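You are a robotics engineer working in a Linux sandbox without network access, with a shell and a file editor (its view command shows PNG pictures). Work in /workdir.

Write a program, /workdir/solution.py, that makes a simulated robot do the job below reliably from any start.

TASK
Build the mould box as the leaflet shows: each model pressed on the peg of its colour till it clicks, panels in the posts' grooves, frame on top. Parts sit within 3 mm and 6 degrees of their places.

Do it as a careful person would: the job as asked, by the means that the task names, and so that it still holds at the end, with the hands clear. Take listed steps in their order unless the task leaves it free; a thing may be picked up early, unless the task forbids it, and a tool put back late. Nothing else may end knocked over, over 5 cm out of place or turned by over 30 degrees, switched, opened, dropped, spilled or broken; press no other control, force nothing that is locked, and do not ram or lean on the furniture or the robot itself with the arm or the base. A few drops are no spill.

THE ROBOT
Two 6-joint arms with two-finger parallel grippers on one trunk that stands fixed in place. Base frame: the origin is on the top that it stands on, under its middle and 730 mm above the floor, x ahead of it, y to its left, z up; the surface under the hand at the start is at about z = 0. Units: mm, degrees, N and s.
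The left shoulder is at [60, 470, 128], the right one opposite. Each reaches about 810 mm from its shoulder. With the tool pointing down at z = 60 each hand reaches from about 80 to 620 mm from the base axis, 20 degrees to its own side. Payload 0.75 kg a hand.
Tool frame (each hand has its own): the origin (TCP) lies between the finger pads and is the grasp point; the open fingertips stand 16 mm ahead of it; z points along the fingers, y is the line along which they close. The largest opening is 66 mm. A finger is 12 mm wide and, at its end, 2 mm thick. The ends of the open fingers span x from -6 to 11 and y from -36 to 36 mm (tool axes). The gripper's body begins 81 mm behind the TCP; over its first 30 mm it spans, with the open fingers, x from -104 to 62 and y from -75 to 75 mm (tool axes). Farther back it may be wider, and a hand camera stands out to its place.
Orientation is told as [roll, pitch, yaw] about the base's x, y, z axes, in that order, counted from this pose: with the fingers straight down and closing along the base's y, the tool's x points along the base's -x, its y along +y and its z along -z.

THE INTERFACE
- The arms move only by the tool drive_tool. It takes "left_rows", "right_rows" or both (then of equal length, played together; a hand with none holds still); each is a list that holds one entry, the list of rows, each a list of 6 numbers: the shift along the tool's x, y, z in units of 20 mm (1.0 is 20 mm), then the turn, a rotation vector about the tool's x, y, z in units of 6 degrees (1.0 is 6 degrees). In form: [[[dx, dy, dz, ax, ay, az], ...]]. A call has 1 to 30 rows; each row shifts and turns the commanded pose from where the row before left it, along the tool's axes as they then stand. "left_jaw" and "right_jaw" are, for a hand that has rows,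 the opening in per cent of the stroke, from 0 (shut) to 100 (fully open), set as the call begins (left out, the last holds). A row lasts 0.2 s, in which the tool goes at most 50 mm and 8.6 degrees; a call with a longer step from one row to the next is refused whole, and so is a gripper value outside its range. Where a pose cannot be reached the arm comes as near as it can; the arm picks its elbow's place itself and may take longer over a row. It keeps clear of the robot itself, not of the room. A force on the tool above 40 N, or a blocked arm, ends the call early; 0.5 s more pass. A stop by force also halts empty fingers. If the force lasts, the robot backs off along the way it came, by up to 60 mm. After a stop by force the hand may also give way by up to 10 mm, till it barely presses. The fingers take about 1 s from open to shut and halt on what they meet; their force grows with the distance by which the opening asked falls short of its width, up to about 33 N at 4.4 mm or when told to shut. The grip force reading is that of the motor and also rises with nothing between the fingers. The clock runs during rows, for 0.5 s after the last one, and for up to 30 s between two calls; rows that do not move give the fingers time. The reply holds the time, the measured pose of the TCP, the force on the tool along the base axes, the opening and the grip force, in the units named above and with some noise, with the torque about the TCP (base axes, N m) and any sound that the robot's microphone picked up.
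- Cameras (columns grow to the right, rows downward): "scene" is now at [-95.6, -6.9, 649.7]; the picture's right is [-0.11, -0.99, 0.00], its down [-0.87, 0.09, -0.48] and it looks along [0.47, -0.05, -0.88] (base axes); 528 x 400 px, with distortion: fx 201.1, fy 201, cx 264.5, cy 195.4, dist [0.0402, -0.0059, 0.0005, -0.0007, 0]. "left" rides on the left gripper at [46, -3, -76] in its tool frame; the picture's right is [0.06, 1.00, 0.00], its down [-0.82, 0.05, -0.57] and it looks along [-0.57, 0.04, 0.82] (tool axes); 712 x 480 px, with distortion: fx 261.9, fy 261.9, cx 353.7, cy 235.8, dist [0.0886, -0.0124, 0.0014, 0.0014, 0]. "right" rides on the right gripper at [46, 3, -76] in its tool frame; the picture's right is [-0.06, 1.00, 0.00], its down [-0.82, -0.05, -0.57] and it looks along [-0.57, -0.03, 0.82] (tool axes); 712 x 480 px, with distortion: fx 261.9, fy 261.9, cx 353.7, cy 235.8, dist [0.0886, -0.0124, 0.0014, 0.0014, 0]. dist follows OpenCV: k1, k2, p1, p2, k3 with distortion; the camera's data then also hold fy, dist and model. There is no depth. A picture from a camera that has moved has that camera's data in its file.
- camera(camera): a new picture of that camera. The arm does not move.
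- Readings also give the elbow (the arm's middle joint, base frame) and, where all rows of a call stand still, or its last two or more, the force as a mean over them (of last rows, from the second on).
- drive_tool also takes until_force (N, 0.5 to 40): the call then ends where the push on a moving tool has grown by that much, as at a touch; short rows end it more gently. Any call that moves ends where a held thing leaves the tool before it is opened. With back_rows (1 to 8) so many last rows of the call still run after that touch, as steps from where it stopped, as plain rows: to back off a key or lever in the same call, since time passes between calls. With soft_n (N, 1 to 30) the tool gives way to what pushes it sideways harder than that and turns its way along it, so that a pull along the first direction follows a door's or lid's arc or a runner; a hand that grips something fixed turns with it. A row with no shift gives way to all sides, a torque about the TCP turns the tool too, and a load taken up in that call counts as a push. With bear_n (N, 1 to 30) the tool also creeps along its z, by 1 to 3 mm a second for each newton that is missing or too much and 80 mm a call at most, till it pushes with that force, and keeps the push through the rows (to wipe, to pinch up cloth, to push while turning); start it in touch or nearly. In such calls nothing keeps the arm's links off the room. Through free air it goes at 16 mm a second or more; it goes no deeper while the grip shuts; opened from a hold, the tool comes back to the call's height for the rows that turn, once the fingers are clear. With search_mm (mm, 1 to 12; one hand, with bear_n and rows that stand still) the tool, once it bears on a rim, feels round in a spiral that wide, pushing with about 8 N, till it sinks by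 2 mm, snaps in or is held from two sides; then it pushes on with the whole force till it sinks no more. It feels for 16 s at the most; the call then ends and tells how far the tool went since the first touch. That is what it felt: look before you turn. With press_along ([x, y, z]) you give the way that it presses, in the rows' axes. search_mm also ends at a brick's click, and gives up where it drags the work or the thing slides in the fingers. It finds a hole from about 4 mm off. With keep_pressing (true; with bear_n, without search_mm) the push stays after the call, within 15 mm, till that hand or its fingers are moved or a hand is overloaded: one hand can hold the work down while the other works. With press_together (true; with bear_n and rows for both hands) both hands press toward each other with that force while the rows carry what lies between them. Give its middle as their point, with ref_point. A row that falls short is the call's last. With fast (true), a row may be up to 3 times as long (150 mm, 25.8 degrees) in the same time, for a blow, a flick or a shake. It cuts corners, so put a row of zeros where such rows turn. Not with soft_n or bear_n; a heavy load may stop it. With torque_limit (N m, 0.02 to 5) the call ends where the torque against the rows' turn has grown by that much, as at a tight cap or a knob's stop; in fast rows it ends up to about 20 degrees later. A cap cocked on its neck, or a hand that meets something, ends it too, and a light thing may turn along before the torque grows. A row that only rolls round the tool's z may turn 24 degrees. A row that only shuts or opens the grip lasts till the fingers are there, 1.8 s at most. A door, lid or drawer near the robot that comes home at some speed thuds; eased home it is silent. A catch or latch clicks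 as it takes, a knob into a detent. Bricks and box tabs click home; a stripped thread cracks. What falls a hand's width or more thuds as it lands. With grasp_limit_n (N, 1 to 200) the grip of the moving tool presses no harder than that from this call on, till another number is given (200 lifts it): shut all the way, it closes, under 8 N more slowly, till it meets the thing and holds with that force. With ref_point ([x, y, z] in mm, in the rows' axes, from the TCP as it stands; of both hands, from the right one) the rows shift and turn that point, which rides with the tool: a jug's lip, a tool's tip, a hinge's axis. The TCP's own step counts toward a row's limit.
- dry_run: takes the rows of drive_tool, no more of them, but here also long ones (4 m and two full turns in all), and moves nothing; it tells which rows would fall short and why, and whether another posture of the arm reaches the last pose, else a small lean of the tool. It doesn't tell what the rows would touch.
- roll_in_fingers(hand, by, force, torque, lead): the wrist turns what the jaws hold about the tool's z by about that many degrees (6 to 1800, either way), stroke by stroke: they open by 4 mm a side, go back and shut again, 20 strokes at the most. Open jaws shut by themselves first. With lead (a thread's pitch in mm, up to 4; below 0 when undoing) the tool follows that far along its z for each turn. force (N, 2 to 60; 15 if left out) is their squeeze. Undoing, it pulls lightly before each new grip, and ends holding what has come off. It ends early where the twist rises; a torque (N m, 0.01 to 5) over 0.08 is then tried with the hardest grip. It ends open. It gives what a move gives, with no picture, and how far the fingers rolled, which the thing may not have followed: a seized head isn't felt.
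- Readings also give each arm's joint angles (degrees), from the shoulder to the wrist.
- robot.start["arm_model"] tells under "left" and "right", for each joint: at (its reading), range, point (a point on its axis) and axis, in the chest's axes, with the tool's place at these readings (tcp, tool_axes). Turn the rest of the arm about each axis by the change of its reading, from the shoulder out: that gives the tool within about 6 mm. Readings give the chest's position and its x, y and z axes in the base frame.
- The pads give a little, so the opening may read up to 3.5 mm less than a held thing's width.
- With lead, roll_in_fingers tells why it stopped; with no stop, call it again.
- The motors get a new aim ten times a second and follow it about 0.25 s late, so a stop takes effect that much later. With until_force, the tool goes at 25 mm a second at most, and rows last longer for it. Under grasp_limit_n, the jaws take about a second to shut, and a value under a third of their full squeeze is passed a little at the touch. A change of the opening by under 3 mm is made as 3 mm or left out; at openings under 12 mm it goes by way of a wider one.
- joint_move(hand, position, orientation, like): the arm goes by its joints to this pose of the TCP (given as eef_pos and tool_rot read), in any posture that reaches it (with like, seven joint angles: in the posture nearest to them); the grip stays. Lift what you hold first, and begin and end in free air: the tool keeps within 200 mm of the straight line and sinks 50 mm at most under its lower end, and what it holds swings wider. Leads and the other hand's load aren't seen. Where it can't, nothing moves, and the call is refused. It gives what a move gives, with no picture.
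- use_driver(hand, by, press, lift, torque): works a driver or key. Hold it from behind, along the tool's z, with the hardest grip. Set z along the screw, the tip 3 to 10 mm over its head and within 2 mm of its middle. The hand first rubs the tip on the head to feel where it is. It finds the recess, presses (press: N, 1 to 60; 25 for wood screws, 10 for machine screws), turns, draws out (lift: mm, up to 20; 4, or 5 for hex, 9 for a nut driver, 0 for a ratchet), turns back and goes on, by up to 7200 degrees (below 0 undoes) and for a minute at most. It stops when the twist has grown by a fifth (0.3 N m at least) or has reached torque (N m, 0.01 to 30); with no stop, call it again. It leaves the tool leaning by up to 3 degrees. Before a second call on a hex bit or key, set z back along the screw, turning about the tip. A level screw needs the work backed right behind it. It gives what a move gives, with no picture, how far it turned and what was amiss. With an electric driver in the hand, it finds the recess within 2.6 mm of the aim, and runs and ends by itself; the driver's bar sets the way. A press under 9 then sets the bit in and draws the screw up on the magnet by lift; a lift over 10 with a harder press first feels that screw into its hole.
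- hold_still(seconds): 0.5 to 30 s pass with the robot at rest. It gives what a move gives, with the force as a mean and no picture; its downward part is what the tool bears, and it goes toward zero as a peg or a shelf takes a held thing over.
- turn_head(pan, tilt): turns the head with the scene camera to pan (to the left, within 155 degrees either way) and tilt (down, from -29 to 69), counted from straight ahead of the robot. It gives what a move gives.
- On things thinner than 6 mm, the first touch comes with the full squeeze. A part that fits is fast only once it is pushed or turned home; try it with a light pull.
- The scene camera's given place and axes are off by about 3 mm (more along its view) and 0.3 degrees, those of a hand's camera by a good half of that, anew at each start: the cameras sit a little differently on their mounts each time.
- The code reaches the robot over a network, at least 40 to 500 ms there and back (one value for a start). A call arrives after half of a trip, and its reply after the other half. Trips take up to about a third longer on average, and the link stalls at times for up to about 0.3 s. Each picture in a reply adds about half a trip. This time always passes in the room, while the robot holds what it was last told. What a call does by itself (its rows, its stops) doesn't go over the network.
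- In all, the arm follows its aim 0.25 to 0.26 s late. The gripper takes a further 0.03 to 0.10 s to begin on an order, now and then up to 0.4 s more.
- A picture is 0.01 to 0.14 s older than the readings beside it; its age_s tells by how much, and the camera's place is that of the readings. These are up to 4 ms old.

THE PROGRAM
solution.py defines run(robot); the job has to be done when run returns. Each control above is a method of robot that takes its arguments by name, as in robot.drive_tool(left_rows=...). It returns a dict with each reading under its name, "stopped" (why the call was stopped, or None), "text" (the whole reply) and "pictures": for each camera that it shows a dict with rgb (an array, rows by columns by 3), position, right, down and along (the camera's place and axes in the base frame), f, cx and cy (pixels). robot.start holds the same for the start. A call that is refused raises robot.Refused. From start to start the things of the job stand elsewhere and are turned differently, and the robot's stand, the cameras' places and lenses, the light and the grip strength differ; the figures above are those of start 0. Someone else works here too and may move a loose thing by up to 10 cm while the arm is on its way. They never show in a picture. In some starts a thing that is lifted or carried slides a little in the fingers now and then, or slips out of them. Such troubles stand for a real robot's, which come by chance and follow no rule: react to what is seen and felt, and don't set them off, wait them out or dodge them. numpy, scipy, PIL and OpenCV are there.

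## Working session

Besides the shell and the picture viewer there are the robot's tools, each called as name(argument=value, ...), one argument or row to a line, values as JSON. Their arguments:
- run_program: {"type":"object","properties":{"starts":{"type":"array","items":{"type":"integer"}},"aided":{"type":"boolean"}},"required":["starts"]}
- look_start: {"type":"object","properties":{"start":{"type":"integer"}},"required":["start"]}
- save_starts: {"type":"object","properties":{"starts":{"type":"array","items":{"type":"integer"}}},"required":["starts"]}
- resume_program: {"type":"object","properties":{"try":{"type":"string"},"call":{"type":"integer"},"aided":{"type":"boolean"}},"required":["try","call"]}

Start 0 reads:
time: 0.0
left_eef_pos: [343.2, 87.9, 255.6]
left_tool_rot: [0.5, 0.4, -0.1]
left_force: [-0.3, 0.0, 0.0]
left_moment: [-0.01, -0.01, 0.0]
left_grip_width: 66.1
left_grasp_force: 0.1
left_joint angles: [53.4, 27.5, 0.0, 45.4, 0.1, 107.9, 53.3]
left_elbow: [173.9, 315.9, 367.0]
right_eef_pos: [372.9, -189.3, 214.1]
right_tool_rot: [-0.4, 0.5, 0.0]
right_force: [-0.7, 0.0, -0.4]
right_moment: [0.02, -0.01, -0.01]
right_grip_width: 66.1
right_grasp_force: 0.1
right_joint angles: [41.9, 12.5, 0.0, 76.5, 0.0, 91.8, 41.8]
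right_elbow: [151.0, -387.9, 407.9]
chest position: [-0.0, 0.0, 128.0]
chest axes: [[1.0, 0.0, 0.0], [0.0, 1.0, 0.0], [0.0, 0.0, 1.0]]
head pan, tilt: [-6.2, 61.6]
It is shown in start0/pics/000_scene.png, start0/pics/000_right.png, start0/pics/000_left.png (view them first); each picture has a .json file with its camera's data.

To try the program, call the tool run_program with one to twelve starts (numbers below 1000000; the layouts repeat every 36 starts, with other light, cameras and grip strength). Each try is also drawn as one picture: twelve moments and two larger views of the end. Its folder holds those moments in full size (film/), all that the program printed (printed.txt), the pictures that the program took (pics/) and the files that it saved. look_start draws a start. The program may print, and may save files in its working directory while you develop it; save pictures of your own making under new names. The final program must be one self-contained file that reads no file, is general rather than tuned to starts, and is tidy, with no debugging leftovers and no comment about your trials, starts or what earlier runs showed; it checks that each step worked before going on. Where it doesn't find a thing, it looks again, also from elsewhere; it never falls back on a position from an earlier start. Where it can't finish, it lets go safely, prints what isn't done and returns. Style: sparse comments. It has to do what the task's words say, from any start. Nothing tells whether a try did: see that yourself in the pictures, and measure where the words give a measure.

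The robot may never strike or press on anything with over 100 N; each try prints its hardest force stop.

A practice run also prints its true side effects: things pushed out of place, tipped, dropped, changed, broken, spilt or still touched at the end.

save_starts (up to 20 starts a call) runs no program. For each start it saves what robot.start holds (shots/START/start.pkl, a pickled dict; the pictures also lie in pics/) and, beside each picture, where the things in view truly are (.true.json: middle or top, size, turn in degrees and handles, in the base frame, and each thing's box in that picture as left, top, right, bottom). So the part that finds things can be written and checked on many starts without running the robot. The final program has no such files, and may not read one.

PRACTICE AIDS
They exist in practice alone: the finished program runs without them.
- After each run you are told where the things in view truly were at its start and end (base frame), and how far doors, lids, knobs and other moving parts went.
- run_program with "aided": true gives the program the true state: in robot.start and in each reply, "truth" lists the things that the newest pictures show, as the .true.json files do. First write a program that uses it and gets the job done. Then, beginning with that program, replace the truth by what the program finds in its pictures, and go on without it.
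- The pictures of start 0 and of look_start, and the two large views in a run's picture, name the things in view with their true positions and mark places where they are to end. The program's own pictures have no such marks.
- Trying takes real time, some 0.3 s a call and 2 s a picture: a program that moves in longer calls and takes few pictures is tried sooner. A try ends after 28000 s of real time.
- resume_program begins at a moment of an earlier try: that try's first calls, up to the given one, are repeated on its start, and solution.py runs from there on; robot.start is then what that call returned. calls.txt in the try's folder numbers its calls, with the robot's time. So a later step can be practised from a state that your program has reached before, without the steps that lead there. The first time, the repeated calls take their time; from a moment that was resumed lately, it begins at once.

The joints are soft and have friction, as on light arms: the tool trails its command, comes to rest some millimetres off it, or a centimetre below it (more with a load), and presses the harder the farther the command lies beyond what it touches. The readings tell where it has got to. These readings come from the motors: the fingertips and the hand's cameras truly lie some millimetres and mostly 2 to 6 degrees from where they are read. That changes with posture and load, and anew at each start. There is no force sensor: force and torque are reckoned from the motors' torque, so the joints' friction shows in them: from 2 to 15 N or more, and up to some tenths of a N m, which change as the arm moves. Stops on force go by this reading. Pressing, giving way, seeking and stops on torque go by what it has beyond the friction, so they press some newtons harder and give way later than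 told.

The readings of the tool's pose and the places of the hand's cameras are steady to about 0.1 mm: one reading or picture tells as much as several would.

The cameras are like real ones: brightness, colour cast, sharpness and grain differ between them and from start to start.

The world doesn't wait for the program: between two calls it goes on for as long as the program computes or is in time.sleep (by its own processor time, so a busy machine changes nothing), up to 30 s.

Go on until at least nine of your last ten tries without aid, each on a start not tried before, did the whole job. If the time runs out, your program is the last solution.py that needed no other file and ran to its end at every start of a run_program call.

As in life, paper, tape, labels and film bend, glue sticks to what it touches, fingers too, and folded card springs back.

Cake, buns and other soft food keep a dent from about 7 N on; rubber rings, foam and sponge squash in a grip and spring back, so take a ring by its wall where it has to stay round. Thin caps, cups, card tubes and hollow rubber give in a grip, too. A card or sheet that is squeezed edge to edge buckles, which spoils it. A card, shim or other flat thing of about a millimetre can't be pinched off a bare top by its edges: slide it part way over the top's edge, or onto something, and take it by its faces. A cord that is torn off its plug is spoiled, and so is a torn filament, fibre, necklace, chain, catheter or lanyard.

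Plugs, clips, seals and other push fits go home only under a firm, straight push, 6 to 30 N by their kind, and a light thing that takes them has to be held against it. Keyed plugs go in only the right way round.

```bash
cd /workdir; ls -laR . | head -50; cat start0/pics/*.json; nproc; free -g; python3 -c "import cv2, scipy, numpy; print(cv2.__version__, scipy.__version__, numpy.__version__)"
```

```text
.:
total 16
drwxr-xr-x  4 agent agent 4096 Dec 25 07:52 .
drwxr-xr-x 22 root  root  4096 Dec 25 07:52 ..
drwxr-xr-x  2 agent agent 4096 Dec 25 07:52 pics
drwxr-xr-x  3 agent agent 4096 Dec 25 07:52 start0

./pics:
total 8
drwxr-xr-x 2 agent agent 4096 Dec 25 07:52 .
drwxr-xr-x 4 agent agent 4096 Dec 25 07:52 ..

./start0:
total 12
drwxr-xr-x 3 agent agent 4096 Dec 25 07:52 .
drwxr-xr-x 4 agent agent 4096 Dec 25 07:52 ..
drwxr-xr-x 2 agent agent 4096 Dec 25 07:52 pics

./start0/pics:
total 1220
drwxr-xr-x 2 agent agent   4096 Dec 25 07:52 .
drwxr-xr-x 3 agent agent   4096 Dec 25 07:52 ..
-rw-r--r-- 1 agent agent    270 Jan  1  1970 000_left.json
-rw-r--r-- 1 agent agent 469677 Jan  1  1970 000_left.png
-rw-r--r-- 1 agent agent    276 Jan  1  1970 000_right.json
-rw-r--r-- 1 agent agent 474853 Jan  1  1970 000_right.png
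-rw-r--r-- 1 agent agent    274 Jan  1  1970 000_scene.json
-rw-r--r-- 1 agent agent 281968 Jan  1  1970 000_scene.png
{"position": [296.7, 83.6, 331.3], "right": [-0.0584, 0.9982, 0.0095], "down": [0.8206, 0.0426, 0.57], "along": [0.5685, 0.0411, -0.8216], "f": 261.9, "cx": 353.7, "cy": 235.8, "fy": 261.9, "dist": [0.0886, -0.0124, 0.0014, 0.0014, 0], "model": "radial", "age_s": 0.049}{"position": [327.2, -187.9, 291.5], "right": [0.0592, 0.9982, -0.0086], "down": [0.8213, -0.0438, 0.5689], "along": [0.5674, -0.0407, -0.8224], "f": 261.9, "cx": 353.7, "cy": 235.8, "fy": 261.9, "dist": [0.0886, -0.0124, 0.0014, 0.0014, 0], "model": "radial", "age_s": 0.052}{"position": [-95.6, -6.9, 649.7], "right": [-0.1077, -0.9942, 0.0], "down": [-0.8745, 0.0947, -0.4756], "along": [0.4729, -0.0512, -0.8796], "f": 201.1, "cx": 264.5, "cy": 195.4, "fy": 201.0, "dist": [0.0402, -0.0059, 0.0005, -0.0007, 0], "model": "radial", "age_s": 0.034}2
               total        used        free      shared  buff/cache   available
Mem:               3           0           3           0           0           3
Swap:              0           0           0
4.12.0 1.16.1 2.3.5
```

View /workdir/start0/pics/000_scene.png

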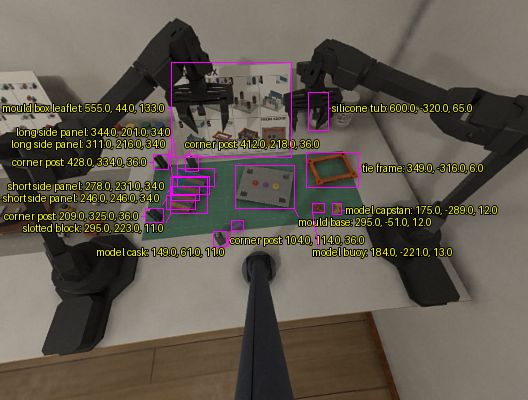

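View /workdir/start0/pics/000_right.png

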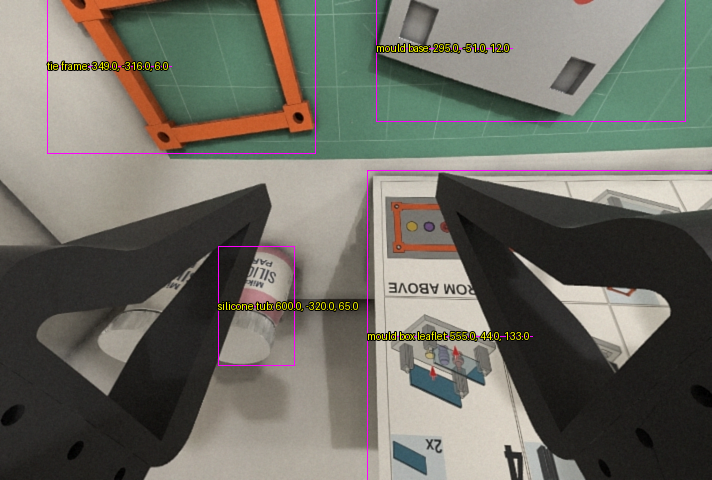

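View /workdir/start0/pics/000_left.png

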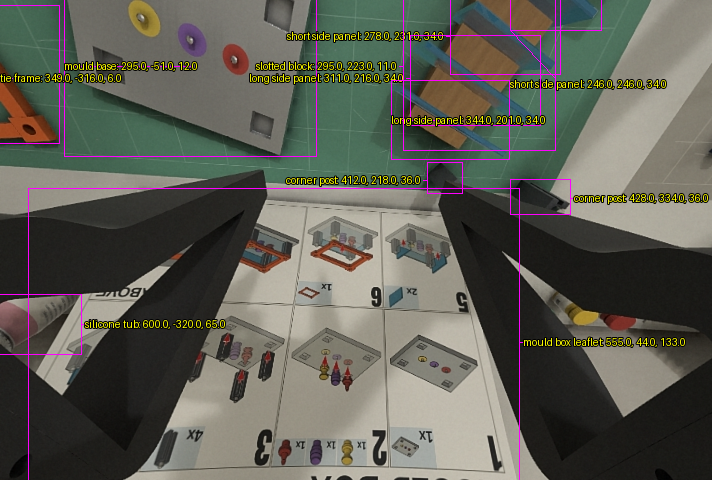

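save_starts(
  starts=[0,1,2,3,4,5,6,7,8,9,10,11,12,13,14,15,16,17,18,19],
)

```text
shots/0: start.pkl, pics/000_scene.true.json, pics/000_right.true.json, pics/000_left.true.json
shots/1: start.pkl, pics/000_scene.true.json, pics/000_right.true.json, pics/000_left.true.json
shots/2: start.pkl, pics/000_scene.true.json, pics/000_right.true.json, pics/000_left.true.json
shots/3: start.pkl, pics/000_scene.true.json, pics/000_right.true.json, pics/000_left.true.json
shots/4: start.pkl, pics/000_scene.true.json, pics/000_right.true.json, pics/000_left.true.json
shots/5: start.pkl, pics/000_scene.true.json, pics/000_right.true.json, pics/000_left.true.json
shots/6: start.pkl, pics/000_scene.true.json, pics/000_right.true.json, pics/000_left.true.json
shots/7: start.pkl, pics/000_scene.true.json, pics/000_right.true.json, pics/000_left.true.json
shots/8: start.pkl, pics/000_scene.true.json, pics/000_right.true.json, pics/000_left.true.json
shots/9: start.pkl, pics/000_scene.true.json, pics/000_right.true.json, pics/000_left.true.json
shots/10: start.pkl, pics/000_scene.true.json, pics/000_right.true.json, pics/000_left.true.json
shots/11: start.pkl, pics/000_scene.true.json, pics/000_right.true.json, pics/000_left.true.json
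shots/12: start.pkl, pics/000_scene.true.json, pics/000_right.true.json, pics/000_left.true.json
shots/13: start.pkl, pics/000_scene.true.json, pics/000_right.true.json, pics/000_left.true.json
shots/14: start.pkl, pics/000_scene.true.json, pics/000_right.true.json, pics/000_left.true.json
shots/15: start.pkl, pics/000_scene.true.json, pics/000_right.true.json, pics/000_left.true.json
shots/16: start.pkl, pics/000_scene.true.json, pics/000_right.true.json, pics/000_left.true.json
shots/17: start.pkl, pics/000_scene.true.json, pics/000_right.true.json, pics/000_left.true.json
shots/18: start.pkl, pics/000_scene.true.json, pics/000_right.true.json, pics/000_left.true.json
shots/19: start.pkl, pics/000_scene.true.json, pics/000_right.true.json, pics/000_left.true.json
```

look_start(
  start=1,
)

```text
time: 0.0
left_eef_pos: [342.0, 92.6, 249.8]
left_tool_rot: [0.6, 0.5, -0.1]
left_force: [0.1, 0.2, -0.1]
left_moment: [-0.01, -0.02, 0.02]
left_grip_width: 66.1
left_grasp_force: 0.0
left_joint angles: [53.2, 25.8, 0.0, 49.4, 0.1, 105.7, 53.1]
left_elbow: [170.0, 323.0, 372.0]
right_eef_pos: [382.6, -227.3, 215.5]
right_tool_rot: [-0.4, 0.5, 0.1]
right_force: [-0.4, 0.7, 0.6]
right_moment: [-0.03, -0.04, -0.01]
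right_grip_width: 66.1
right_grasp_force: 0.1
right_joint angles: [37.0, 9.0, 0.0, 80.9, 0.0, 90.7, 36.8]
right_elbow: [145.0, -406.0, 415.1]
chest position: [0.0, -0.1, 127.9]
chest axes: [[1.0, 0.0, 0.0], [0.0, 1.0, 0.0], [0.0, 0.0, 1.0]]
head pan, tilt: [0.3, 55.3]
pictures: runs/002_start1/pics/000_scene.png, runs/002_start1/pics/000_right.png, runs/002_start1/pics/000_left.png
```

```bash
cd /workdir; ls -R shots/0 runs; cat shots/0/pics/000_scene.true.json; python3 -c "
import pickle
d=pickle.load(open('shots/0/start.pkl','rb'))
for k,v in d.items():
    if k!='pictures': print(k,':',v)
for k,v in d['pictures'].items():
    print(k,{a:(b if a!='rgb' else b.shape) for a,b in v.items()})
"
```

```text
runs:
002_start1

runs/002_start1:
pics

runs/002_start1/pics:
000_left.json
000_left.png
000_right.json
000_right.png
000_scene.json
000_scene.png

shots/0:
pics
start.pkl

shots/0/pics:
000_left.json
000_left.png
000_left.true.json
000_right.json
000_right.png
000_right.true.json
000_scene.json
000_scene.png
000_scene.true.json
{"time_s": 0.0, "things": [{"name": "mould base", "centre": [295.0, -51.0, 12.0], "size": [190.0, 150.0, 23.0], "yaw": -107.0, "tilt": 0, "foot_top_z": [0.0, 23.0], "box": [235, 165, 294, 208]}, {"name": "corner post", "centre": [412.0, 218.0, 36.0], "size": [22.0, 22.0, 71.0], "yaw": -131.0, "tilt": 0, "foot_top_z": [0.0, 71.0], "box": [185, 155, 198, 171]}, {"name": "corner post", "centre": [104.0, 114.0, 36.0], "size": [22.0, 22.0, 71.0], "yaw": 111.0, "tilt": 0, "foot_top_z": [0.0, 71.0], "box": [213, 231, 226, 246]}, {"name": "corner post", "centre": [209.0, 325.0, 36.0], "size": [22.0, 22.0, 71.0], "yaw": -107.0, "tilt": 0, "foot_top_z": [0.0, 71.0], "box": [145, 208, 163, 222]}, {"name": "corner post", "centre": [428.0, 334.0, 36.0], "size":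 [22.0, 22.0, 71.0], "yaw": -104.0, "tilt": 0, "foot_top_z": [0.0, 71.0], "box": [153, 154, 168, 169]}, {"name": "short side panel", "centre": [246.0, 246.0, 34.0], "size": [87.0, 5.0, 52.0], "yaw": -115.0, "tilt": 0, "foot_top_z": [8.0, 60.0], "box": [166, 195, 195, 209]}, {"name": "short side panel", "centre": [278.0, 231.0, 34.0], "size": [87.0, 5.0, 52.0], "yaw": -115.0, "tilt": 0, "foot_top_z": [8.0, 60.0], "box": [171, 186, 199, 200]}, {"name": "long side panel", "centre": [311.0, 216.0, 34.0], "size": [127.0, 5.0, 52.0], "yaw": -115.0, "tilt": 0, "foot_top_z": [8.0, 60.0], "box": [172, 176, 209, 194]}, {"name": "long side panel", "centre": [344.0, 201.0, 34.0], "size": [127.0, 5.0, 52.0], "yaw": -115.0, "tilt": 0, "foot_top_z": [8.0, 60.0], "box": [177, 168, 214, 186]}, {"name": "tie frame", "centre": [349.0, -316.0, 6.0], "size": [164.0, 124.0, 11.0], "yaw": -82.0, "tilt": 0, "foot_top_z": [0.0, 11.0], "box": [306, 152, 358, 187]}, {"name": "model buoy", "centre": [184.0, -221.0, 13.0], "size": [25.0, 25.0, 39.0], "yaw": 39.0, "tilt": 90, "foot_top_z": [0.0, 25.0], "box": [312, 203, 324, 212]}, {"name": "model cask", "centre": [149.0, 61.0, 11.0], "size": [24.0, 24.0, 35.0], "yaw": 116.0, "tilt": 79, "foot_top_z": [-4.0, 26.0], "box": [231, 220, 243, 230]}, {"name": "model capstan", "centre": [175.0, -289.0, 12.0], "size": [24.0, 24.0, 36.0], "yaw": -34.0, "tilt": 93, "foot_top_z": [-1.0, 25.0], "box": [332, 203, 341, 214]}, {"name": "mould box leaflet", "centre": [555.0, 44.0, 133.0], "size": [420.0, 193.0, 265.0], "yaw": -92.0, "tilt": 0, "foot_top_z": [0.0, 265.0], "box": [171, 62, 291, 157]}, {"name": "slotted block", "centre": [295.0, 223.0, 11.0], "size": [72.0, 144.0, 22.0], "yaw": -115.0, "tilt": 0, "foot_top_z": [0.0, 22.0], "box": [170, 177, 207, 213]},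 {"name": "silicone tub", "centre": [600.0, -320.0, 65.0], "size": [82.0, 82.0, 130.0], "yaw": -90.0, "tilt": 0, "foot_top_z": [0.0, 130.0], "box": [308, 92, 328, 130]}]}stopped : None
text : time: 0.0
left_eef_pos: [343.2, 87.9, 255.6]
left_tool_rot: [0.5, 0.4, -0.1]
left_force: [-0.3, 0.0, 0.0]
left_moment: [-0.01, -0.01, 0.0]
left_grip_width: 66.1
left_grasp_force: 0.1
left_joint angles: [53.4, 27.5, 0.0, 45.4, 0.1, 107.9, 53.3]
left_elbow: [173.9, 315.9, 367.0]
right_eef_pos: [372.9, -189.3, 214.1]
right_tool_rot: [-0.4, 0.5, 0.0]
right_force: [-0.7, 0.0, -0.4]
right_moment: [0.02, -0.01, -0.01]
right_grip_width: 66.1
right_grasp_force: 0.1
right_joint angles: [41.9, 12.5, 0.0, 76.5, 0.0, 91.8, 41.8]
right_elbow: [151.0, -387.9, 407.9]
chest position: [-0.0, 0.0, 128.0]
chest axes: [[1.0, 0.0, 0.0], [0.0, 1.0, 0.0], [0.0, 0.0, 1.0]]
head pan, tilt: [-6.2, 61.6]
time : 0.0
left_eef_pos : [343.2, 87.9, 255.6]
left_tool_rot : [0.5, 0.4, -0.1]
left_force : [-0.3, 0.0, 0.0]
left_moment : [-0.01, -0.01, 0.0]
left_grip_width : 66.1
left_grasp_force : 0.1
left_joint angles : [53.4, 27.5, 0.0, 45.4, 0.1, 107.9, 53.3]
left_elbow : [173.9, 315.9, 367.0]
right_eef_pos : [372.9, -189.3, 214.1]
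right_tool_rot : [-0.4, 0.5, 0.0]
right_force : [-0.7, 0.0, -0.4]
right_moment : [0.02, -0.01, -0.01]
right_grip_width : 66.1
right_grasp_force : 0.1
right_joint angles : [41.9, 12.5, 0.0, 76.5, 0.0, 91.8, 41.8]
right_elbow : [151.0, -387.9, 407.9]
chest position : [-0.0, 0.0, 128.0]
chest axes : [[1.0, 0.0, 0.0], [0.0, 1.0, 0.0], [0.0, 0.0, 1.0]]
head pan, tilt : [-6.2, 61.6]
arm_model : {'left': {'at': [53.43, 27.48, 0.0, 45.35, 0.08, 107.89, 53.35], 'range': [[-175.0, 175.0], [-104.0, 70.0], [0.0, 0.0], [2.0, 178.0], [-175.0, 175.0], [-105.0, 126.0], [-175.0, 175.0]], 'point': [[60.0, 470.0, -48.0], [60.0, 470.0, 0.0], [60.0, 470.0, 0.0], [174.0, 316.4, 238.7], [287.8, 162.9, 297.7], [344.7, 86.2, 327.2], [343.8, 87.1, 222.5]], 'axis': [[0.0, 0.0, -1.0], [0.8032, 0.5958, 0.0], [0.0, 0.0, 0.0], [0.8032, 0.5958, 0.0], [-0.5692, 0.7674, -0.2951], [0.8034, 0.5954, -0.0013], [0.0086, -0.0094, 0.9999]], 'slides': [False, False, False, False, False, False, False], 'tcp': [343.1, 88.0, 127.5], 'tool_axes': [[-1.0, 0.0011, 0.0078], [0.0011, 1.0, 0.0094], [-0.0078, 0.0094, -0.9999]]}, 'right': {'at': [41.88, 12.46, 0.0, 76.45, 0.05, 91.79, 41.78], 'range': [[-175.0, 175.0], [-104.0, 70.0], [0.0, 0.0], [2.0, 178.0], [-175.0, 175.0], [-105.0, 126.0], [-175.0, 175.0]], 'point': [[60.0, -470.0, -48.0], [60.0, -470.0, 0.0], [60.0, -470.0, 0.0], [151.5, -388.0, 280.1], [300.4, -254.5, 283.9], [374.8, -187.8, 285.8], [373.8, -188.6, 181.1]], 'axis': [[0.0, 0.0, 1.0], [-0.6676, 0.7446, 0.0], [0.0, 0.0, 0.0], [-0.6676, 0.7446, 0.0], [0.7444, 0.6674, 0.019], [-0.6676, 0.7445, 0.0008], [-0.0097, -0.0076, -0.9999]], 'slides': [False, False, False, False, False, False, False], 'tcp': [372.9, -189.3, 86.1], 'tool_axes': [[-1.0, -0.0009, 0.0089], [-0.0009, 1.0, -0.0076], [-0.0089, -0.0076, -0.9999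]]}}
scene {'position': array([-95.6,  -6.9, 649.7]), 'right': array([-0.1077, -0.9942,  0.    ]), 'down': array([-0.8745,  0.0947, -0.4756]), 'along': array([ 0.4729, -0.0512, -0.8796]), 'f': 201.1, 'cx': 264.5, 'cy': 195.4, 'fy': 201.0, 'dist': array([ 0.0402, -0.0059,  0.0005, -0.0007,  0.    ]), 'model': 'radial', 'age_s': 0.034, 'rgb': (400, 528, 3)}
right {'position': array([ 327.2, -187.9,  291.5]), 'right': array([ 0.0592,  0.9982, -0.0086]), 'down': array([ 0.8213, -0.0438,  0.5689]), 'along': array([ 0.5674, -0.0407, -0.8224]), 'f': 261.9, 'cx': 353.7, 'cy': 235.8, 'fy': 261.9, 'dist': array([ 0.0886, -0.0124,  0.0014,  0.0014,  0.    ]), 'model': 'radial', 'age_s': 0.052, 'rgb': (480, 712, 3)}
left {'position': array([296.7,  83.6, 331.3]), 'right': array([-0.0584,  0.9982,  0.0095]), 'down': array([0.8206, 0.0426, 0.57  ]), 'along': array([ 0.5685,  0.0411, -0.8216]), 'f': 261.9, 'cx': 353.7, 'cy': 235.8, 'fy': 261.9, 'dist': array([ 0.0886, -0.0124,  0.0014,  0.0014,  0.    ]), 'model': 'radial', 'age_s': 0.049, 'rgb': (480, 712, 3)}
```

View /workdir/runs/002_start1/pics/000_scene.png

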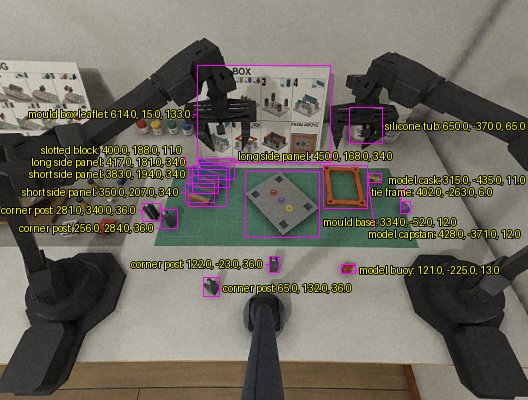

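View /workdir/runs/002_start1/pics/000_left.png

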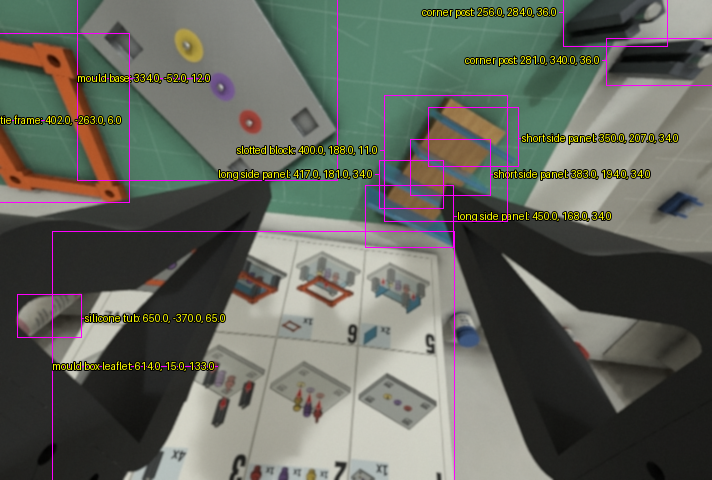

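save_starts(
  starts=[20,21,22,23,24,25,26,27,28,29,30,31,32,33,34,35],
)

```text
shots/20: start.pkl, pics/000_scene.true.json, pics/000_right.true.json, pics/000_left.true.json
shots/21: start.pkl, pics/000_scene.true.json, pics/000_right.true.json, pics/000_left.true.json
shots/22: start.pkl, pics/000_scene.true.json, pics/000_right.true.json, pics/000_left.true.json
shots/23: start.pkl, pics/000_scene.true.json, pics/000_right.true.json, pics/000_left.true.json
shots/24: start.pkl, pics/000_scene.true.json, pics/000_right.true.json, pics/000_left.true.json
shots/25: start.pkl, pics/000_scene.true.json, pics/000_right.true.json, pics/000_left.true.json
shots/26: start.pkl, pics/000_scene.true.json, pics/000_right.true.json, pics/000_left.true.json
shots/27: start.pkl, pics/000_scene.true.json, pics/000_right.true.json, pics/000_left.true.json
shots/28: start.pkl, pics/000_scene.true.json, pics/000_right.true.json, pics/000_left.true.json
shots/29: start.pkl, pics/000_scene.true.json, pics/000_right.true.json, pics/000_left.true.json
shots/30: start.pkl, pics/000_scene.true.json, pics/000_right.true.json, pics/000_left.true.json
shots/31: start.pkl, pics/000_scene.true.json, pics/000_right.true.json, pics/000_left.true.json
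shots/32: start.pkl, pics/000_scene.true.json, pics/000_right.true.json, pics/000_left.true.json
shots/33: start.pkl, pics/000_scene.true.json, pics/000_right.true.json, pics/000_left.true.json
shots/34: start.pkl, pics/000_scene.true.json, pics/000_right.true.json, pics/000_left.true.json
shots/35: start.pkl, pics/000_scene.true.json, pics/000_right.true.json, pics/000_left.true.json
```

```bash
cd /workdir; mkdir -p dev view; cat > dev/tab.py <<'E'
import json,glob,pickle
for s in range(36):
    T={}
    for c in ['scene']:
        d=json.load(open(f'shots/{s}/pics/000_{c}.true.json'))
    p=pickle.load(open(f'shots/{s}/start.pkl','rb'))
    print('---',s, p['left_eef_pos'],p['right_eef_pos'],p['head pan, tilt'],p['pictures']['scene']['position'])
    print('  '+' | '.join(f"{t['name'].replace('model ','').replace(' side panel','').replace('corner ','').replace('mould ','')} {t['centre'][0]:.0f},{t['centre'][1]:.0f},{t['centre'][2]:.0f} y{t['yaw']:.0f}"+(f" t{t['tilt']}" if t['tilt'] else '') for t in d['things']))
E
python3 dev/tab.py
```

```text
--- 0 [343.2, 87.9, 255.6] [372.9, -189.3, 214.1] [-6.2, 61.6] [-95.6  -6.9 649.7]
  base 295,-51,12 y-107 | post 412,218,36 y-131 | post 104,114,36 y111 | post 209,325,36 y-107 | post 428,334,36 y-104 | short 246,246,34 y-115 | short 278,231,34 y-115 | long 311,216,34 y-115 | long 344,201,34 y-115 | tie frame 349,-316,6 y-82 | buoy 184,-221,13 y39 t90 | cask 149,61,11 y116 t79 | capstan 175,-289,12 y-34 t93 | box leaflet 555,44,133 y-92 | slotted block 295,223,11 y-115 | silicone tub 600,-320,65 y-90
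--- 1 [342.0, 92.6, 249.8] [382.6, -227.3, 215.5] [0.3, 55.3] [-8.830e+01  4.000e-01  6.572e+02]
  base 334,-52,12 y-141 | post 122,-23,36 y98 | post 281,340,36 y-9 | post 256,284,36 y139 | post 65,132,36 y153 | short 350,207,34 y-111 | short 383,194,34 y-111 | long 417,181,34 y-111 | long 450,168,34 y-111 | tie frame 402,-263,6 y-3 | buoy 121,-225,13 y-64 t90 | cask 315,-435,11 y-6 t79 | capstan 428,-371,12 y53 t93 | slotted block 400,188,11 y-111 | box leaflet 614,15,133 y-92 | silicone tub 650,-370,65 y-90
--- 2 [341.7, 94.6, 214.0] [356.1, -219.5, 215.7] [-4.3, 59.2] [-92.6  -5.1 652.5]
  base 319,-39,12 y21 | post 121,-42,36 y79 | post 274,249,36 y79 | post 159,326,36 y146 | post 509,257,36 y18 | short 326,154,34 y-76 | short 361,162,34 y-76 | long 396,170,34 y-76 | long 431,179,34 y-76 | tie frame 373,-381,6 y-130 | buoy 149,-314,13 y145 t90 | cask 151,-246,11 y-113 t79 | capstan 203,-374,12 y154 t93 | slotted block 379,166,11 y-76 | box leaflet 606,-3,133 y-86 | silicone tub 650,-370,65 y-90
--- 3 [343.5, 85.9, 239.4] [363.3, -208.4, 215.2] [-8.3, 64.2] [-99.   -8.9 646.8]
  base 326,-18,12 y-15 | post 223,230,36 y135 | post 165,-78,36 y128 | post 150,213,36 y68 | post 263,293,36 y-28 | short 302,186,34 y-73 | short 336,197,34 y-73 | long 371,208,34 y-73 | long 405,219,34 y-73 | tie frame 408,-265,6 y-105 | buoy 126,-183,13 y117 t90 | cask 156,-376,11 y123 t79 | capstan 284,-275,12 y91 t93 | slotted block 354,202,11 y-73 | box leaflet 617,1,133 y-89 | silicone tub 650,-370,65 y-90
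--- 4 [347.3, 70.9, 213.4] [371.7, -192.6, 215.3] [2.0, 65.8] [-100.4    2.1  645.1]
  base 207,-86,12 y-174 | post 286,376,36 y-52 | post 245,303,36 y85 | post 323,27,36 y92 | post 105,275,36 y177 | short 246,221,34 y-83 | short 281,225,34 y-83 | long 317,230,34 y-83 | long 353,234,34 y-83 | tie frame 374,-353,6 y-95 | buoy 15,-132,13 y-2 t90 | cask 296,-213,11 y85 t79 | capstan 355,96,12 y158 t93 | box leaflet 531,-1,133 y-87 | slotted block 299,228,11 y-83 | silicone tub 600,-320,65 y-90
--- 5 [288.6, 31.5, 261.4] [306.1, -179.2, 239.0] [-8.0, 62.7] [-97.1  -8.9 648.5]
  base 208,-80,12 y73 | post 239,69,36 y168 | post 27,82,36 y84 | post 249,321,36 y-59 | post 168,91,36 y-79 | short 269,172,34 y-90 | short 305,172,34 y-90 | long 341,172,34 y-90 | long 377,172,34 y-90 | tie frame 291,-425,6 y151 | buoy 367,-269,13 y33 t90 | cask 145,-274,11 y60 t79 | capstan 295,-238,12 y-77 t93 | slotted block 323,172,11 y-90 | box leaflet 549,-58,133 y-93 | silicone tub 600,-420,65 y-90
--- 6 [330.1, 128.1, 214.7] [362.5, -208.6, 215.7] [-2.1, 63.2] [-97.1  -2.3 647.9]
  base 332,-46,12 y-19 | post 16,213,36 y-69 | post 434,265,36 y-69 | post 188,203,36 y58 | post 209,263,36 y79 | short 265,211,34 y-88 | short 301,212,34 y-88 | long 337,214,34 y-88 | long 373,215,34 y-88 | tie frame 321,-298,6 y137 | buoy 99,-211,13 y19 t90 | cask 23,-193,11 y-172 t79 | capstan 138,-132,12 y-84 t93 | slotted block 319,213,11 y-88 | box leaflet 565,-4,133 y-91 | silicone tub 600,-320,65 y-90
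--- 7 [347.7, 68.8, 213.3] [316.2, -160.1, 214.6] [-9.3, 58.9] [-92.9 -11.  652.9]
  base 350,-122,12 y-16 | post 410,342,36 y-65 | post 551,263,36 y-79 | post 214,214,36 y117 | post 376,79,36 y87 | short 302,233,34 y-108 | short 337,222,34 y-108 | long 371,211,34 y-108 | long 405,199,34 y-108 | tie frame 353,-400,6 y100 | buoy 241,-277,13 y178 t90 | cask 164,-213,11 y-36 t79 | capstan 147,-16,12 y43 t93 | slotted block 354,216,11 y-108 | box leaflet 599,-95,133 y-91 | silicone tub 650,-370,65 y-90
--- 8 [376.2, 183.2, 214.5] [341.7, -92.6, 214.2] [5.9, 64.5] [-99.    6.3 646.6]
  base 341,-43,12 y-168 | post 212,-219,36 y-86 | post 251,90,36 y32 | post 90,236,36 y5 | post 302,114,36 y-13 | short 224,237,34 y-80 | short 260,243,34 y-80 | long 295,249,34 y-80 | long 331,255,34 y-80 | tie frame 345,-251,6 y95 | buoy 88,-260,13 y-103 t90 | cask 159,-185,11 y25 t79 | capstan 162,68,12 y-175 t93 | slotted block 278,246,11 y-80 | box leaflet 569,-10,133 y-90 | paint pot 612,356,24 y-78
--- 9 [352.3, 39.1, 213.2] [304.0, -182.4, 271.6] [-5.0, 63.1] [-97.3  -5.4 648. ]
  base 216,-69,12 y81 | post 410,149,36 y88 | post 375,-20,36 y-7 | post 394,328,36 y111 | post 59,60,36 y154 | short 249,180,34 y-90 | short 285,180,34 y-90 | long 321,180,34 y-90 | long 357,180,34 y-90 | tie frame 375,-334,6 y6 | buoy 207,-325,13 y38 t90 | cask 402,-171,11 y48 t79 | capstan 217,-425,12 y88 t93 | slotted block 303,180,11 y-90 | box leaflet 569,-10,133 y-90 | silicone tub 600,-320,65 y-90
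--- 10 [342.8, 90.1, 213.2] [331.5, -255.1, 286.2] [-3.1, 63.7] [-97.7  -3.4 647.5]
  base 359,-146,12 y-145 | post 203,-82,36 y-31 | post 190,302,36 y65 | post 93,-4,36 y39 | post 443,229,36 y-173 | short 284,218,34 y-98 | short 320,213,34 y-98 | long 356,208,34 y-98 | long 391,204,34 y-98 | tie frame 272,-377,6 y-177 | buoy 107,-234,13 y-154 t90 | cask 150,-170,11 y155 t79 | capstan 261,107,12 y-175 t93 | slotted block 338,211,11 y-98 | box leaflet 603,-90,133 y-93 | silicone tub 650,-370,65 y-90
--- 11 [344.5, 237.5, 215.9] [345.3, -75.7, 212.9] [-4.4, 65.6] [-100.3   -4.6  645.3]
  base 387,50,12 y7 | post 319,-97,36 y32 | post 144,-104,36 y74 | post 42,132,36 y105 | post 122,285,36 y99 | short 219,237,34 y-63 | short 251,253,34 y-63 | long 283,269,34 y-63 | long 315,285,34 y-63 | tie frame 373,-292,6 y-111 | buoy 416,-103,13 y-86 t90 | cask 315,-161,11 y180 t79 | capstan 214,53,12 y-51 t93 | slotted block 267,261,11 y-63 | box leaflet 616,1,133 y-89 | lamp mast 335,540,27 y-90
--- 12 [348.4, 65.8, 242.2] [322.0, -267.4, 280.1] [-19.7, 60.7] [-98.  -22.2 650.7]
  base 317,-99,12 y87 | post 139,-64,36 y79 | post 268,211,36 y-108 | post 177,88,36 y91 | post 163,28,36 y-27 | short 344,134,34 y-115 | short 377,119,34 y-115 | long 409,104,34 y-115 | long 442,89,34 y-115 | tie frame 236,-428,6 y-59 | buoy 434,-194,13 y9 t90 | cask 190,-137,11 y155 t79 | capstan 445,-16,12 y118 t93 | slotted block 393,111,11 y-115 | box leaflet 617,-56,133 y-91 | silicone tub 650,-370,65 y-90
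--- 13 [382.6, 246.4, 215.3] [329.9, -129.3, 214.9] [-7.6, 59.2] [-93.   -9.  652.5]
  base 201,39,12 y-117 | post 399,7,36 y124 | post 442,251,36 y-162 | post 394,349,36 y-43 | post 427,155,36 y50 | short 270,228,34 y-83 | short 306,233,34 y-83 | long 341,237,34 y-83 | long 377,241,34 y-83 | tie frame 275,-210,6 y92 | buoy 139,-243,13 y-154 t90 | cask 414,-251,11 y155 t79 | capstan 88,-309,12 y-12 t93 | slotted block 323,235,11 y-83 | box leaflet 578,-19,133 y-94 | paint pot 662,356,24 y-78
--- 14 [340.6, 96.2, 213.8] [303.6, -182.2, 293.9] [1.9, 57.0] [-90.    2.3 655.1]
  base 361,-26,12 y90 | post 219,42,36 y77 | post 153,263,36 y-140 | post 453,139,36 y-115 | post 343,350,36 y-130 | short 295,199,34 y-91 | short 331,198,34 y-91 | long 367,198,34 y-91 | long 403,197,34 y-91 | tie frame 332,-281,6 y-172 | buoy 235,-166,13 y22 t90 | cask 125,-14,11 y60 t79 | capstan 99,-252,12 y-99 t93 | slotted block 349,198,11 y-91 | box leaflet 605,-90,133 y-90 | paint pot 662,306,24 y-78
--- 15 [289.6, 15.8, 213.6] [350.4, -299.0, 249.1] [-2.0, 63.6] [-97.7  -2.3 647.5]
  base 298,-27,12 y95 | post 220,363,36 y-178 | post 48,284,36 y-80 | post 94,-18,36 y88 | post 175,79,36 y177 | short 319,201,34 y-88 | short 355,203,34 y-88 | long 391,204,34 y-88 | long 427,205,34 y-88 | tie frame 87,-223,6 y166 | buoy 159,-96,13 y-51 t90 | cask 373,-236,11 y115 t79 | capstan 242,-413,12 y-50 t93 | slotted block 373,203,11 y-88 | box leaflet 543,-96,133 y-89 | silicone tub 600,-370,65 y-90
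--- 16 [341.7, 93.8, 212.9] [317.8, -157.0, 213.8] [-11.6, 64.9] [-100.4  -12.3  646. ]
  base 310,-16,12 y-80 | post 435,-57,36 y-92 | post 254,159,36 y30 | post 40,189,36 y26 | post 288,298,36 y-144 | short 312,198,34 y-105 | short 346,189,34 y-105 | long 381,180,34 y-105 | long 416,170,34 y-105 | tie frame 342,-294,6 y-96 | buoy 222,-401,13 y-73 t90 | cask 180,-195,11 y-69 t79 | capstan 233,-179,12 y-136 t93 | slotted block 364,184,11 y-105 | box leaflet 598,-88,133 y-87 | silicone tub 650,-370,65 y-90
--- 17 [333.1, 120.1, 214.4] [303.2, -183.8, 268.5] [-9.0, 62.3] [-96.9 -10.  648.9]
  base 318,-77,12 y-76 | post 291,128,36 y-118 | post 213,70,36 y-35 | post 427,96,36 y-61 | post 142,246,36 y-109 | short 312,225,34 y-71 | short 346,237,34 y-71 | long 380,248,34 y-71 | long 414,260,34 y-71 | tie frame 277,-357,6 y-128 | buoy 17,-335,13 y8 t90 | cask 156,-124,11 y127 t79 | capstan 147,-51,12 y-176 t93 | slotted block 363,243,11 y-71 | box leaflet 567,-41,133 y-90 | silicone tub 600,-320,65 y-90
--- 18 [341.3, 95.5, 214.0] [345.2, -236.5, 251.5] [-3.9, 65.1] [-99.5  -4.1 645.9]
  base 346,17,12 y-106 | post 388,324,36 y67 | post 110,-42,36 y-67 | post 52,123,36 y-70 | post 401,375,36 y125 | short 191,218,34 y-66 | short 224,232,34 y-66 | long 257,247,34 y-66 | long 289,262,34 y-66 | tie frame 329,-366,6 y38 | buoy -17,-249,13 y-169 t90 | cask 217,-160,11 y-69 t79 | capstan 339,-219,12 y5 t93 | box leaflet 566,-1,133 y-90 | slotted block 240,240,11 y-66 | silicone tub 600,-320,65 y-90
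--- 19 [344.6, 82.4, 213.9] [325.7, -139.4, 248.0] [2.3, 59.9] [-93.4   2.7 651.7]
  base 375,-16,12 y-137 | post 258,356,36 y61 | post 117,191,36 y148 | post 483,225,36 y25 | post 106,306,36 y-118 | short 275,194,34 y-83 | short 310,198,34 y-83 | long 346,202,34 y-83 | long 382,206,34 y-83 | tie frame 403,-309,6 y84 | buoy 208,-63,13 y-8 t90 | cask 113,-52,11 y48 t79 | capstan 117,-256,12 y15 t93 | slotted block 328,200,11 y-83 | box leaflet 620,-29,133 y-91 | silicone tub 650,-320,65 y-90
--- 20 [352.5, 38.7, 213.2] [356.4, -219.2, 215.6] [-17.9, 53.1] [-89.5 -22.8 660.1]
  base 373,-89,12 y67 | post 260,82,36 y-69 | post 207,-58,36 y-112 | post 196,119,36 y-165 | post 308,111,36 y12 | short 298,191,34 y-89 | short 334,192,34 y-89 | long 370,192,34 y-89 | long 406,193,34 y-89 | tie frame 362,-370,6 y48 | buoy 213,-431,13 y-67 t90 | cask 123,-76,11 y-145 t79 | capstan 143,-200,12 y-53 t93 | slotted block 352,192,11 y-89 | box leaflet 601,-63,133 y-92 | silicone tub 650,-370,65 y-90
--- 21 [351.2, 48.5, 213.1] [448.5, -358.9, 214.9] [3.4, 55.7] [-88.8   4.3 656.7]
  base 334,-25,12 y-26 | post 177,77,36 y-149 | post 140,-64,36 y140 | post 219,136,36 y-83 | post 62,323,36 y124 | short 232,270,34 y-96 | short 268,266,34 y-96 | long 303,262,34 y-96 | long 339,258,34 y-96 | tie frame 425,-342,6 y128 | buoy 143,-237,13 y118 t90 | cask 369,-171,11 y131 t79 | capstan 148,-341,12 y-107 t93 | silicone tub 650,-320,65 y-90 | silicone tub 650,-420,65 y-90 | box leaflet 612,78,133 y-87
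--- 22 [325.6, 140.4, 259.1] [316.4, -159.5, 267.8] [-1.2, 56.8] [-89.8  -1.5 655.5]
  base 358,-28,12 y-56 | post 75,70,36 y170 | post 459,192,36 y75 | post 156,17,36 y7 | post 177,371,36 y-170 | short 256,230,34 y-104 | short 291,221,34 y-104 | long 326,212,34 y-104 | long 360,203,34 y-104 | tie frame 244,-296,6 y-84 | buoy 426,-465,13 y-109 t90 | cask 357,-437,11 y92 t79 | capstan 81,-20,12 y110 t93 | slotted block 308,217,11 y-104 | box leaflet 593,-85,133 y-89 | lamp mast 335,490,27 y-90
--- 23 [329.2, 132.0, 214.8] [362.6, -209.4, 215.3] [6.1, 59.3] [-92.9   7.2 652.4]
  base 180,30,12 y-92 | post 186,217,36 y59 | post 363,16,36 y2 | post 66,217,36 y-167 | post 181,371,36 y125 | short 289,202,34 y-62 | short 321,218,34 y-62 | long 353,235,34 y-62 | long 385,252,34 y-62 | tie frame 292,-319,6 y7 | buoy 370,-47,13 y-59 t90 | cask 115,-176,11 y82 t79 | capstan 262,-217,12 y-171 t93 | slotted block 337,227,11 y-62 | box leaflet 553,-45,133 y-89 | silicone tub 600,-320,65 y-90
--- 24 [349.4, 60.3, 214.1] [315.5, -160.9, 214.9] [-5.6, 58.0] [-91.5  -6.7 653.9]
  base 300,-63,12 y96 | post 415,36,36 y119 | post 460,-37,36 y-167 | post 210,282,36 y26 | post 134,348,36 y-57 | short 294,159,34 y-102 | short 330,152,34 y-102 | long 365,145,34 y-102 | long 400,138,34 y-102 | tie frame 271,-375,6 y-58 | buoy 107,-142,13 y-151 t90 | cask 144,-67,11 y96 t79 | capstan 170,-165,12 y-168 t93 | slotted block 347,149,11 y-102 | box leaflet 615,-54,133 y-88 | silicone tub 650,-370,65 y-90
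--- 25 [335.6, 113.6, 213.3] [378.7, -252.9, 214.2] [-4.9, 65.9] [-100.7   -5.1  645. ]
  base 342,-31,12 y-81 | post 122,307,36 y43 | post 434,221,36 y-31 | post 375,252,36 y70 | post 168,14,36 y-102 | short 216,160,34 y-90 | short 252,160,34 y-90 | long 288,159,34 y-90 | long 324,159,34 y-90 | tie frame 427,-416,6 y126 | buoy 263,-275,13 y-162 t90 | cask 203,-206,11 y57 t79 | capstan 162,-136,12 y-36 t93 | slotted block 270,159,11 y-90 | silicone tub 650,-370,65 y-90 | box leaflet 618,-52,133 y-89
--- 26 [342.6, 89.9, 213.5] [301.5, -186.5, 275.3] [-11.1, 57.2] [-90.3 -13.7 652.8]
  base 312,-36,12 y-88 | post 276,-240,36 y129 | post 456,72,36 y-28 | post 189,-75,36 y-54 | post 432,304,36 y-90 | short 353,189,34 y-90 | short 389,189,34 y-90 | long 425,189,34 y-90 | long 461,189,34 y-90 | tie frame 376,-380,6 y-62 | buoy 189,-192,13 y-94 t90 | cask 437,-52,11 y-69 t79 | capstan 135,-85,12 y145 t93 | slotted block 407,189,11 y-90 | box leaflet 598,-81,133 y-92 | paint pot 662,306,24 y-78
--- 27 [344.8, 82.4, 213.9] [366.3, -201.7, 215.3] [0.2, 63.8] [-9.780e+01  3.000e-01  6.473e+02]
  base 311,-5,12 y134 | post 140,-138,36 y-137 | post 103,18,36 y62 | post 158,105,36 y-44 | post 270,402,36 y-172 | short 333,259,34 y-95 | short 368,256,34 y-95 | long 404,252,34 y-95 | long 440,249,34 y-95 | tie frame 324,-240,6 y150 | buoy 67,-293,13 y38 t90 | cask 140,-225,11 y-85 t79 | capstan 224,-380,12 y7 t93 | slotted block 386,254,11 y-95 | box leaflet 567,-26,133 y-89 | silicone tub 600,-320,65 y-90
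--- 28 [322.9, 146.3, 215.1] [369.1, -197.1, 215.0] [-1.7, 64.9] [-99.2  -1.9 646.1]
  base 219,17,12 y137 | post 284,435,36 y-72 | post 191,243,36 y-75 | post 61,310,36 y-178 | post 159,287,36 y150 | short 295,233,34 y-99 | short 330,227,34 y-99 | long 366,222,34 y-99 | long 402,217,34 y-99 | tie frame 261,-357,6 y-166 | buoy 398,-115,13 y-141 t90 | cask 333,-183,11 y76 t79 | capstan 107,-213,12 y129 t93 | slotted block 348,225,11 y-99 | box leaflet 560,56,133 y-90 | silicone tub 600,-320,65 y-90
--- 29 [353.0, 33.9, 211.8] [339.1, -244.9, 257.8] [2.5, 49.7] [-82.8   3.4 664.5]
  base 269,-74,12 y-89 | post 433,-160,36 y-34 | post 430,-34,36 y-24 | post 140,-46,36 y-50 | post 245,310,36 y36 | short 308,101,34 y-55 | short 337,122,34 y-55 | long 367,143,34 y-55 | long 396,164,34 y-55 | tie frame 353,-333,6 y-77 | buoy 158,-297,13 y127 t90 | cask 118,-358,11 y-79 t79 | capstan 383,-34,12 y-71 t93 | slotted block 352,132,11 y-55 | box leaflet 569,-60,133 y-90 | silicone tub 600,-370,65 y-90
--- 30 [290.2, 9.8, 213.4] [339.2, -313.3, 256.9] [-8.0, 64.0] [-98.6  -8.7 647.1]
  base 338,-119,12 y178 | post 293,-260,36 y-5 | post 492,-44,36 y-46 | post 120,249,36 y76 | post 187,-19,36 y50 | short 345,62,34 y-93 | short 381,59,34 y-93 | long 417,57,34 y-93 | long 453,55,34 y-93 | tie frame 257,-416,6 y-5 | buoy 229,-257,13 y-159 t90 | cask 393,-391,11 y-67 t79 | capstan 457,-330,12 y46 t93 | slotted block 399,58,11 y-93 | box leaflet 619,-160,133 y-90 | silicone tub 650,-470,65 y-90
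--- 31 [334.2, 117.3, 214.4] [318.9, -154.9, 215.4] [-3.5, 52.0] [-85.   -4.6 661.5]
  base 386,-70,12 y80 | post 128,109,36 y119 | post 209,63,36 y89 | post 204,184,36 y58 | post 154,297,36 y173 | short 350,180,34 y-104 | short 385,171,34 y-104 | long 420,162,34 y-104 | long 455,153,34 y-104 | tie frame 383,-328,6 y-7 | buoy 259,-88,13 y71 t90 | cask 188,-278,11 y-23 t79 | capstan 173,-113,12 y46 t93 | slotted block 403,166,11 y-104 | box leaflet 619,-60,133 y-90 | silicone tub 650,-370,65 y-90
--- 32 [336.7, 109.6, 214.1] [307.6, -175.5, 238.0] [-10.0, 66.1] [-101.5  -10.3  644.9]
  base 331,-36,12 y-71 | post 192,-57,36 y-159 | post 394,111,36 y116 | post 49,129,36 y-5 | post 173,187,36 y-80 | short 271,233,34 y-60 | short 303,251,34 y-60 | long 334,269,34 y-60 | long 365,287,34 y-60 | tie frame 432,-296,6 y-146 | buoy 19,-268,13 y-58 t90 | cask 117,2,11 y-78 t79 | capstan 103,-149,12 y-43 t93 | box leaflet 555,61,133 y-89 | slotted block 318,260,11 y-60 | silicone tub 600,-320,65 y-90
--- 33 [353.1, 31.3, 213.0] [292.1, -200.2, 285.3] [-2.6, 55.7] [-88.6  -3.2 656.8]
  base 275,-52,12 y-178 | post 354,89,36 y-158 | post 410,-112,36 y-164 | post 171,126,36 y169 | post 62,240,36 y80 | short 208,269,34 y-107 | short 242,258,34 y-107 | long 277,248,34 y-107 | long 311,238,34 y-107 | tie frame 352,-233,6 y-90 | buoy 120,-276,13 y-34 t90 | cask 113,-158,11 y-174 t79 | capstan 305,-414,12 y-170 t93 | box leaflet 560,-39,133 y-93 | slotted block 260,253,11 y-107 | silicone tub 600,-320,65 y-90
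--- 34 [348.3, 65.8, 213.5] [303.7, -182.7, 267.9] [-18.1, 57.3] [-93.8 -21.7 654.8]
  base 344,-109,12 y-178 | post 284,94,36 y141 | post 167,-55,36 y-107 | post 126,60,36 y174 | post 317,48,36 y-1 | short 198,191,34 y-84 | short 233,195,34 y-84 | long 269,199,34 y-84 | long 305,203,34 y-84 | tie frame 274,-301,6 y-160 | buoy 52,-234,13 y67 t90 | cask 249,-461,11 y-13 t79 | capstan 217,17,12 y1 t93 | slotted block 251,197,11 y-84 | box leaflet 561,-77,133 y-92 | paint pot 612,306,24 y-78
--- 35 [340.4, 99.1, 254.0] [326.8, -136.5, 214.8] [-12.7, 59.8] [-94.7 -14.7 651.9]
  base 187,-86,12 y-66 | post 134,195,36 y-91 | post 327,285,36 y-140 | post 420,275,36 y9 | post 421,59,36 y167 | short 337,179,34 y-92 | short 373,178,34 y-92 | long 409,177,34 y-92 | long 445,176,34 y-92 | tie frame 372,-337,6 y-67 | buoy 180,-413,13 y-70 t90 | cask 218,-326,11 y-53 t79 | capstan 345,0,12 y-26 t93 | slotted block 391,177,11 y-92 | box leaflet 594,14,133 y-86 | silicone tub 650,-370,65 y-90
```

```bash
cd /workdir; cat > dev/m1.py <<'E'
import cv2,numpy as np
ims=[]
for s in range(12):
    im=cv2.imread(f'shots/{s}/pics/000_scene.png')[100:340,90:450]
    ims.append(cv2.resize(im,None,fx=1.5,fy=1.5,interpolation=cv2.INTER_CUBIC))
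cv2.imwrite('view/m1.png',np.vstack([np.hstack(ims[i*3:i*3+3]) for i in range(4)]))
im=cv2.imread('shots/0/pics/000_left.png')
cv2.imwrite('view/a.png',cv2.resize(im[::-1,::-1],None,fx=2,fy=2,interpolation=cv2.INTER_CUBIC))
E
python3 dev/m1.py
```

```text
(no output)
```

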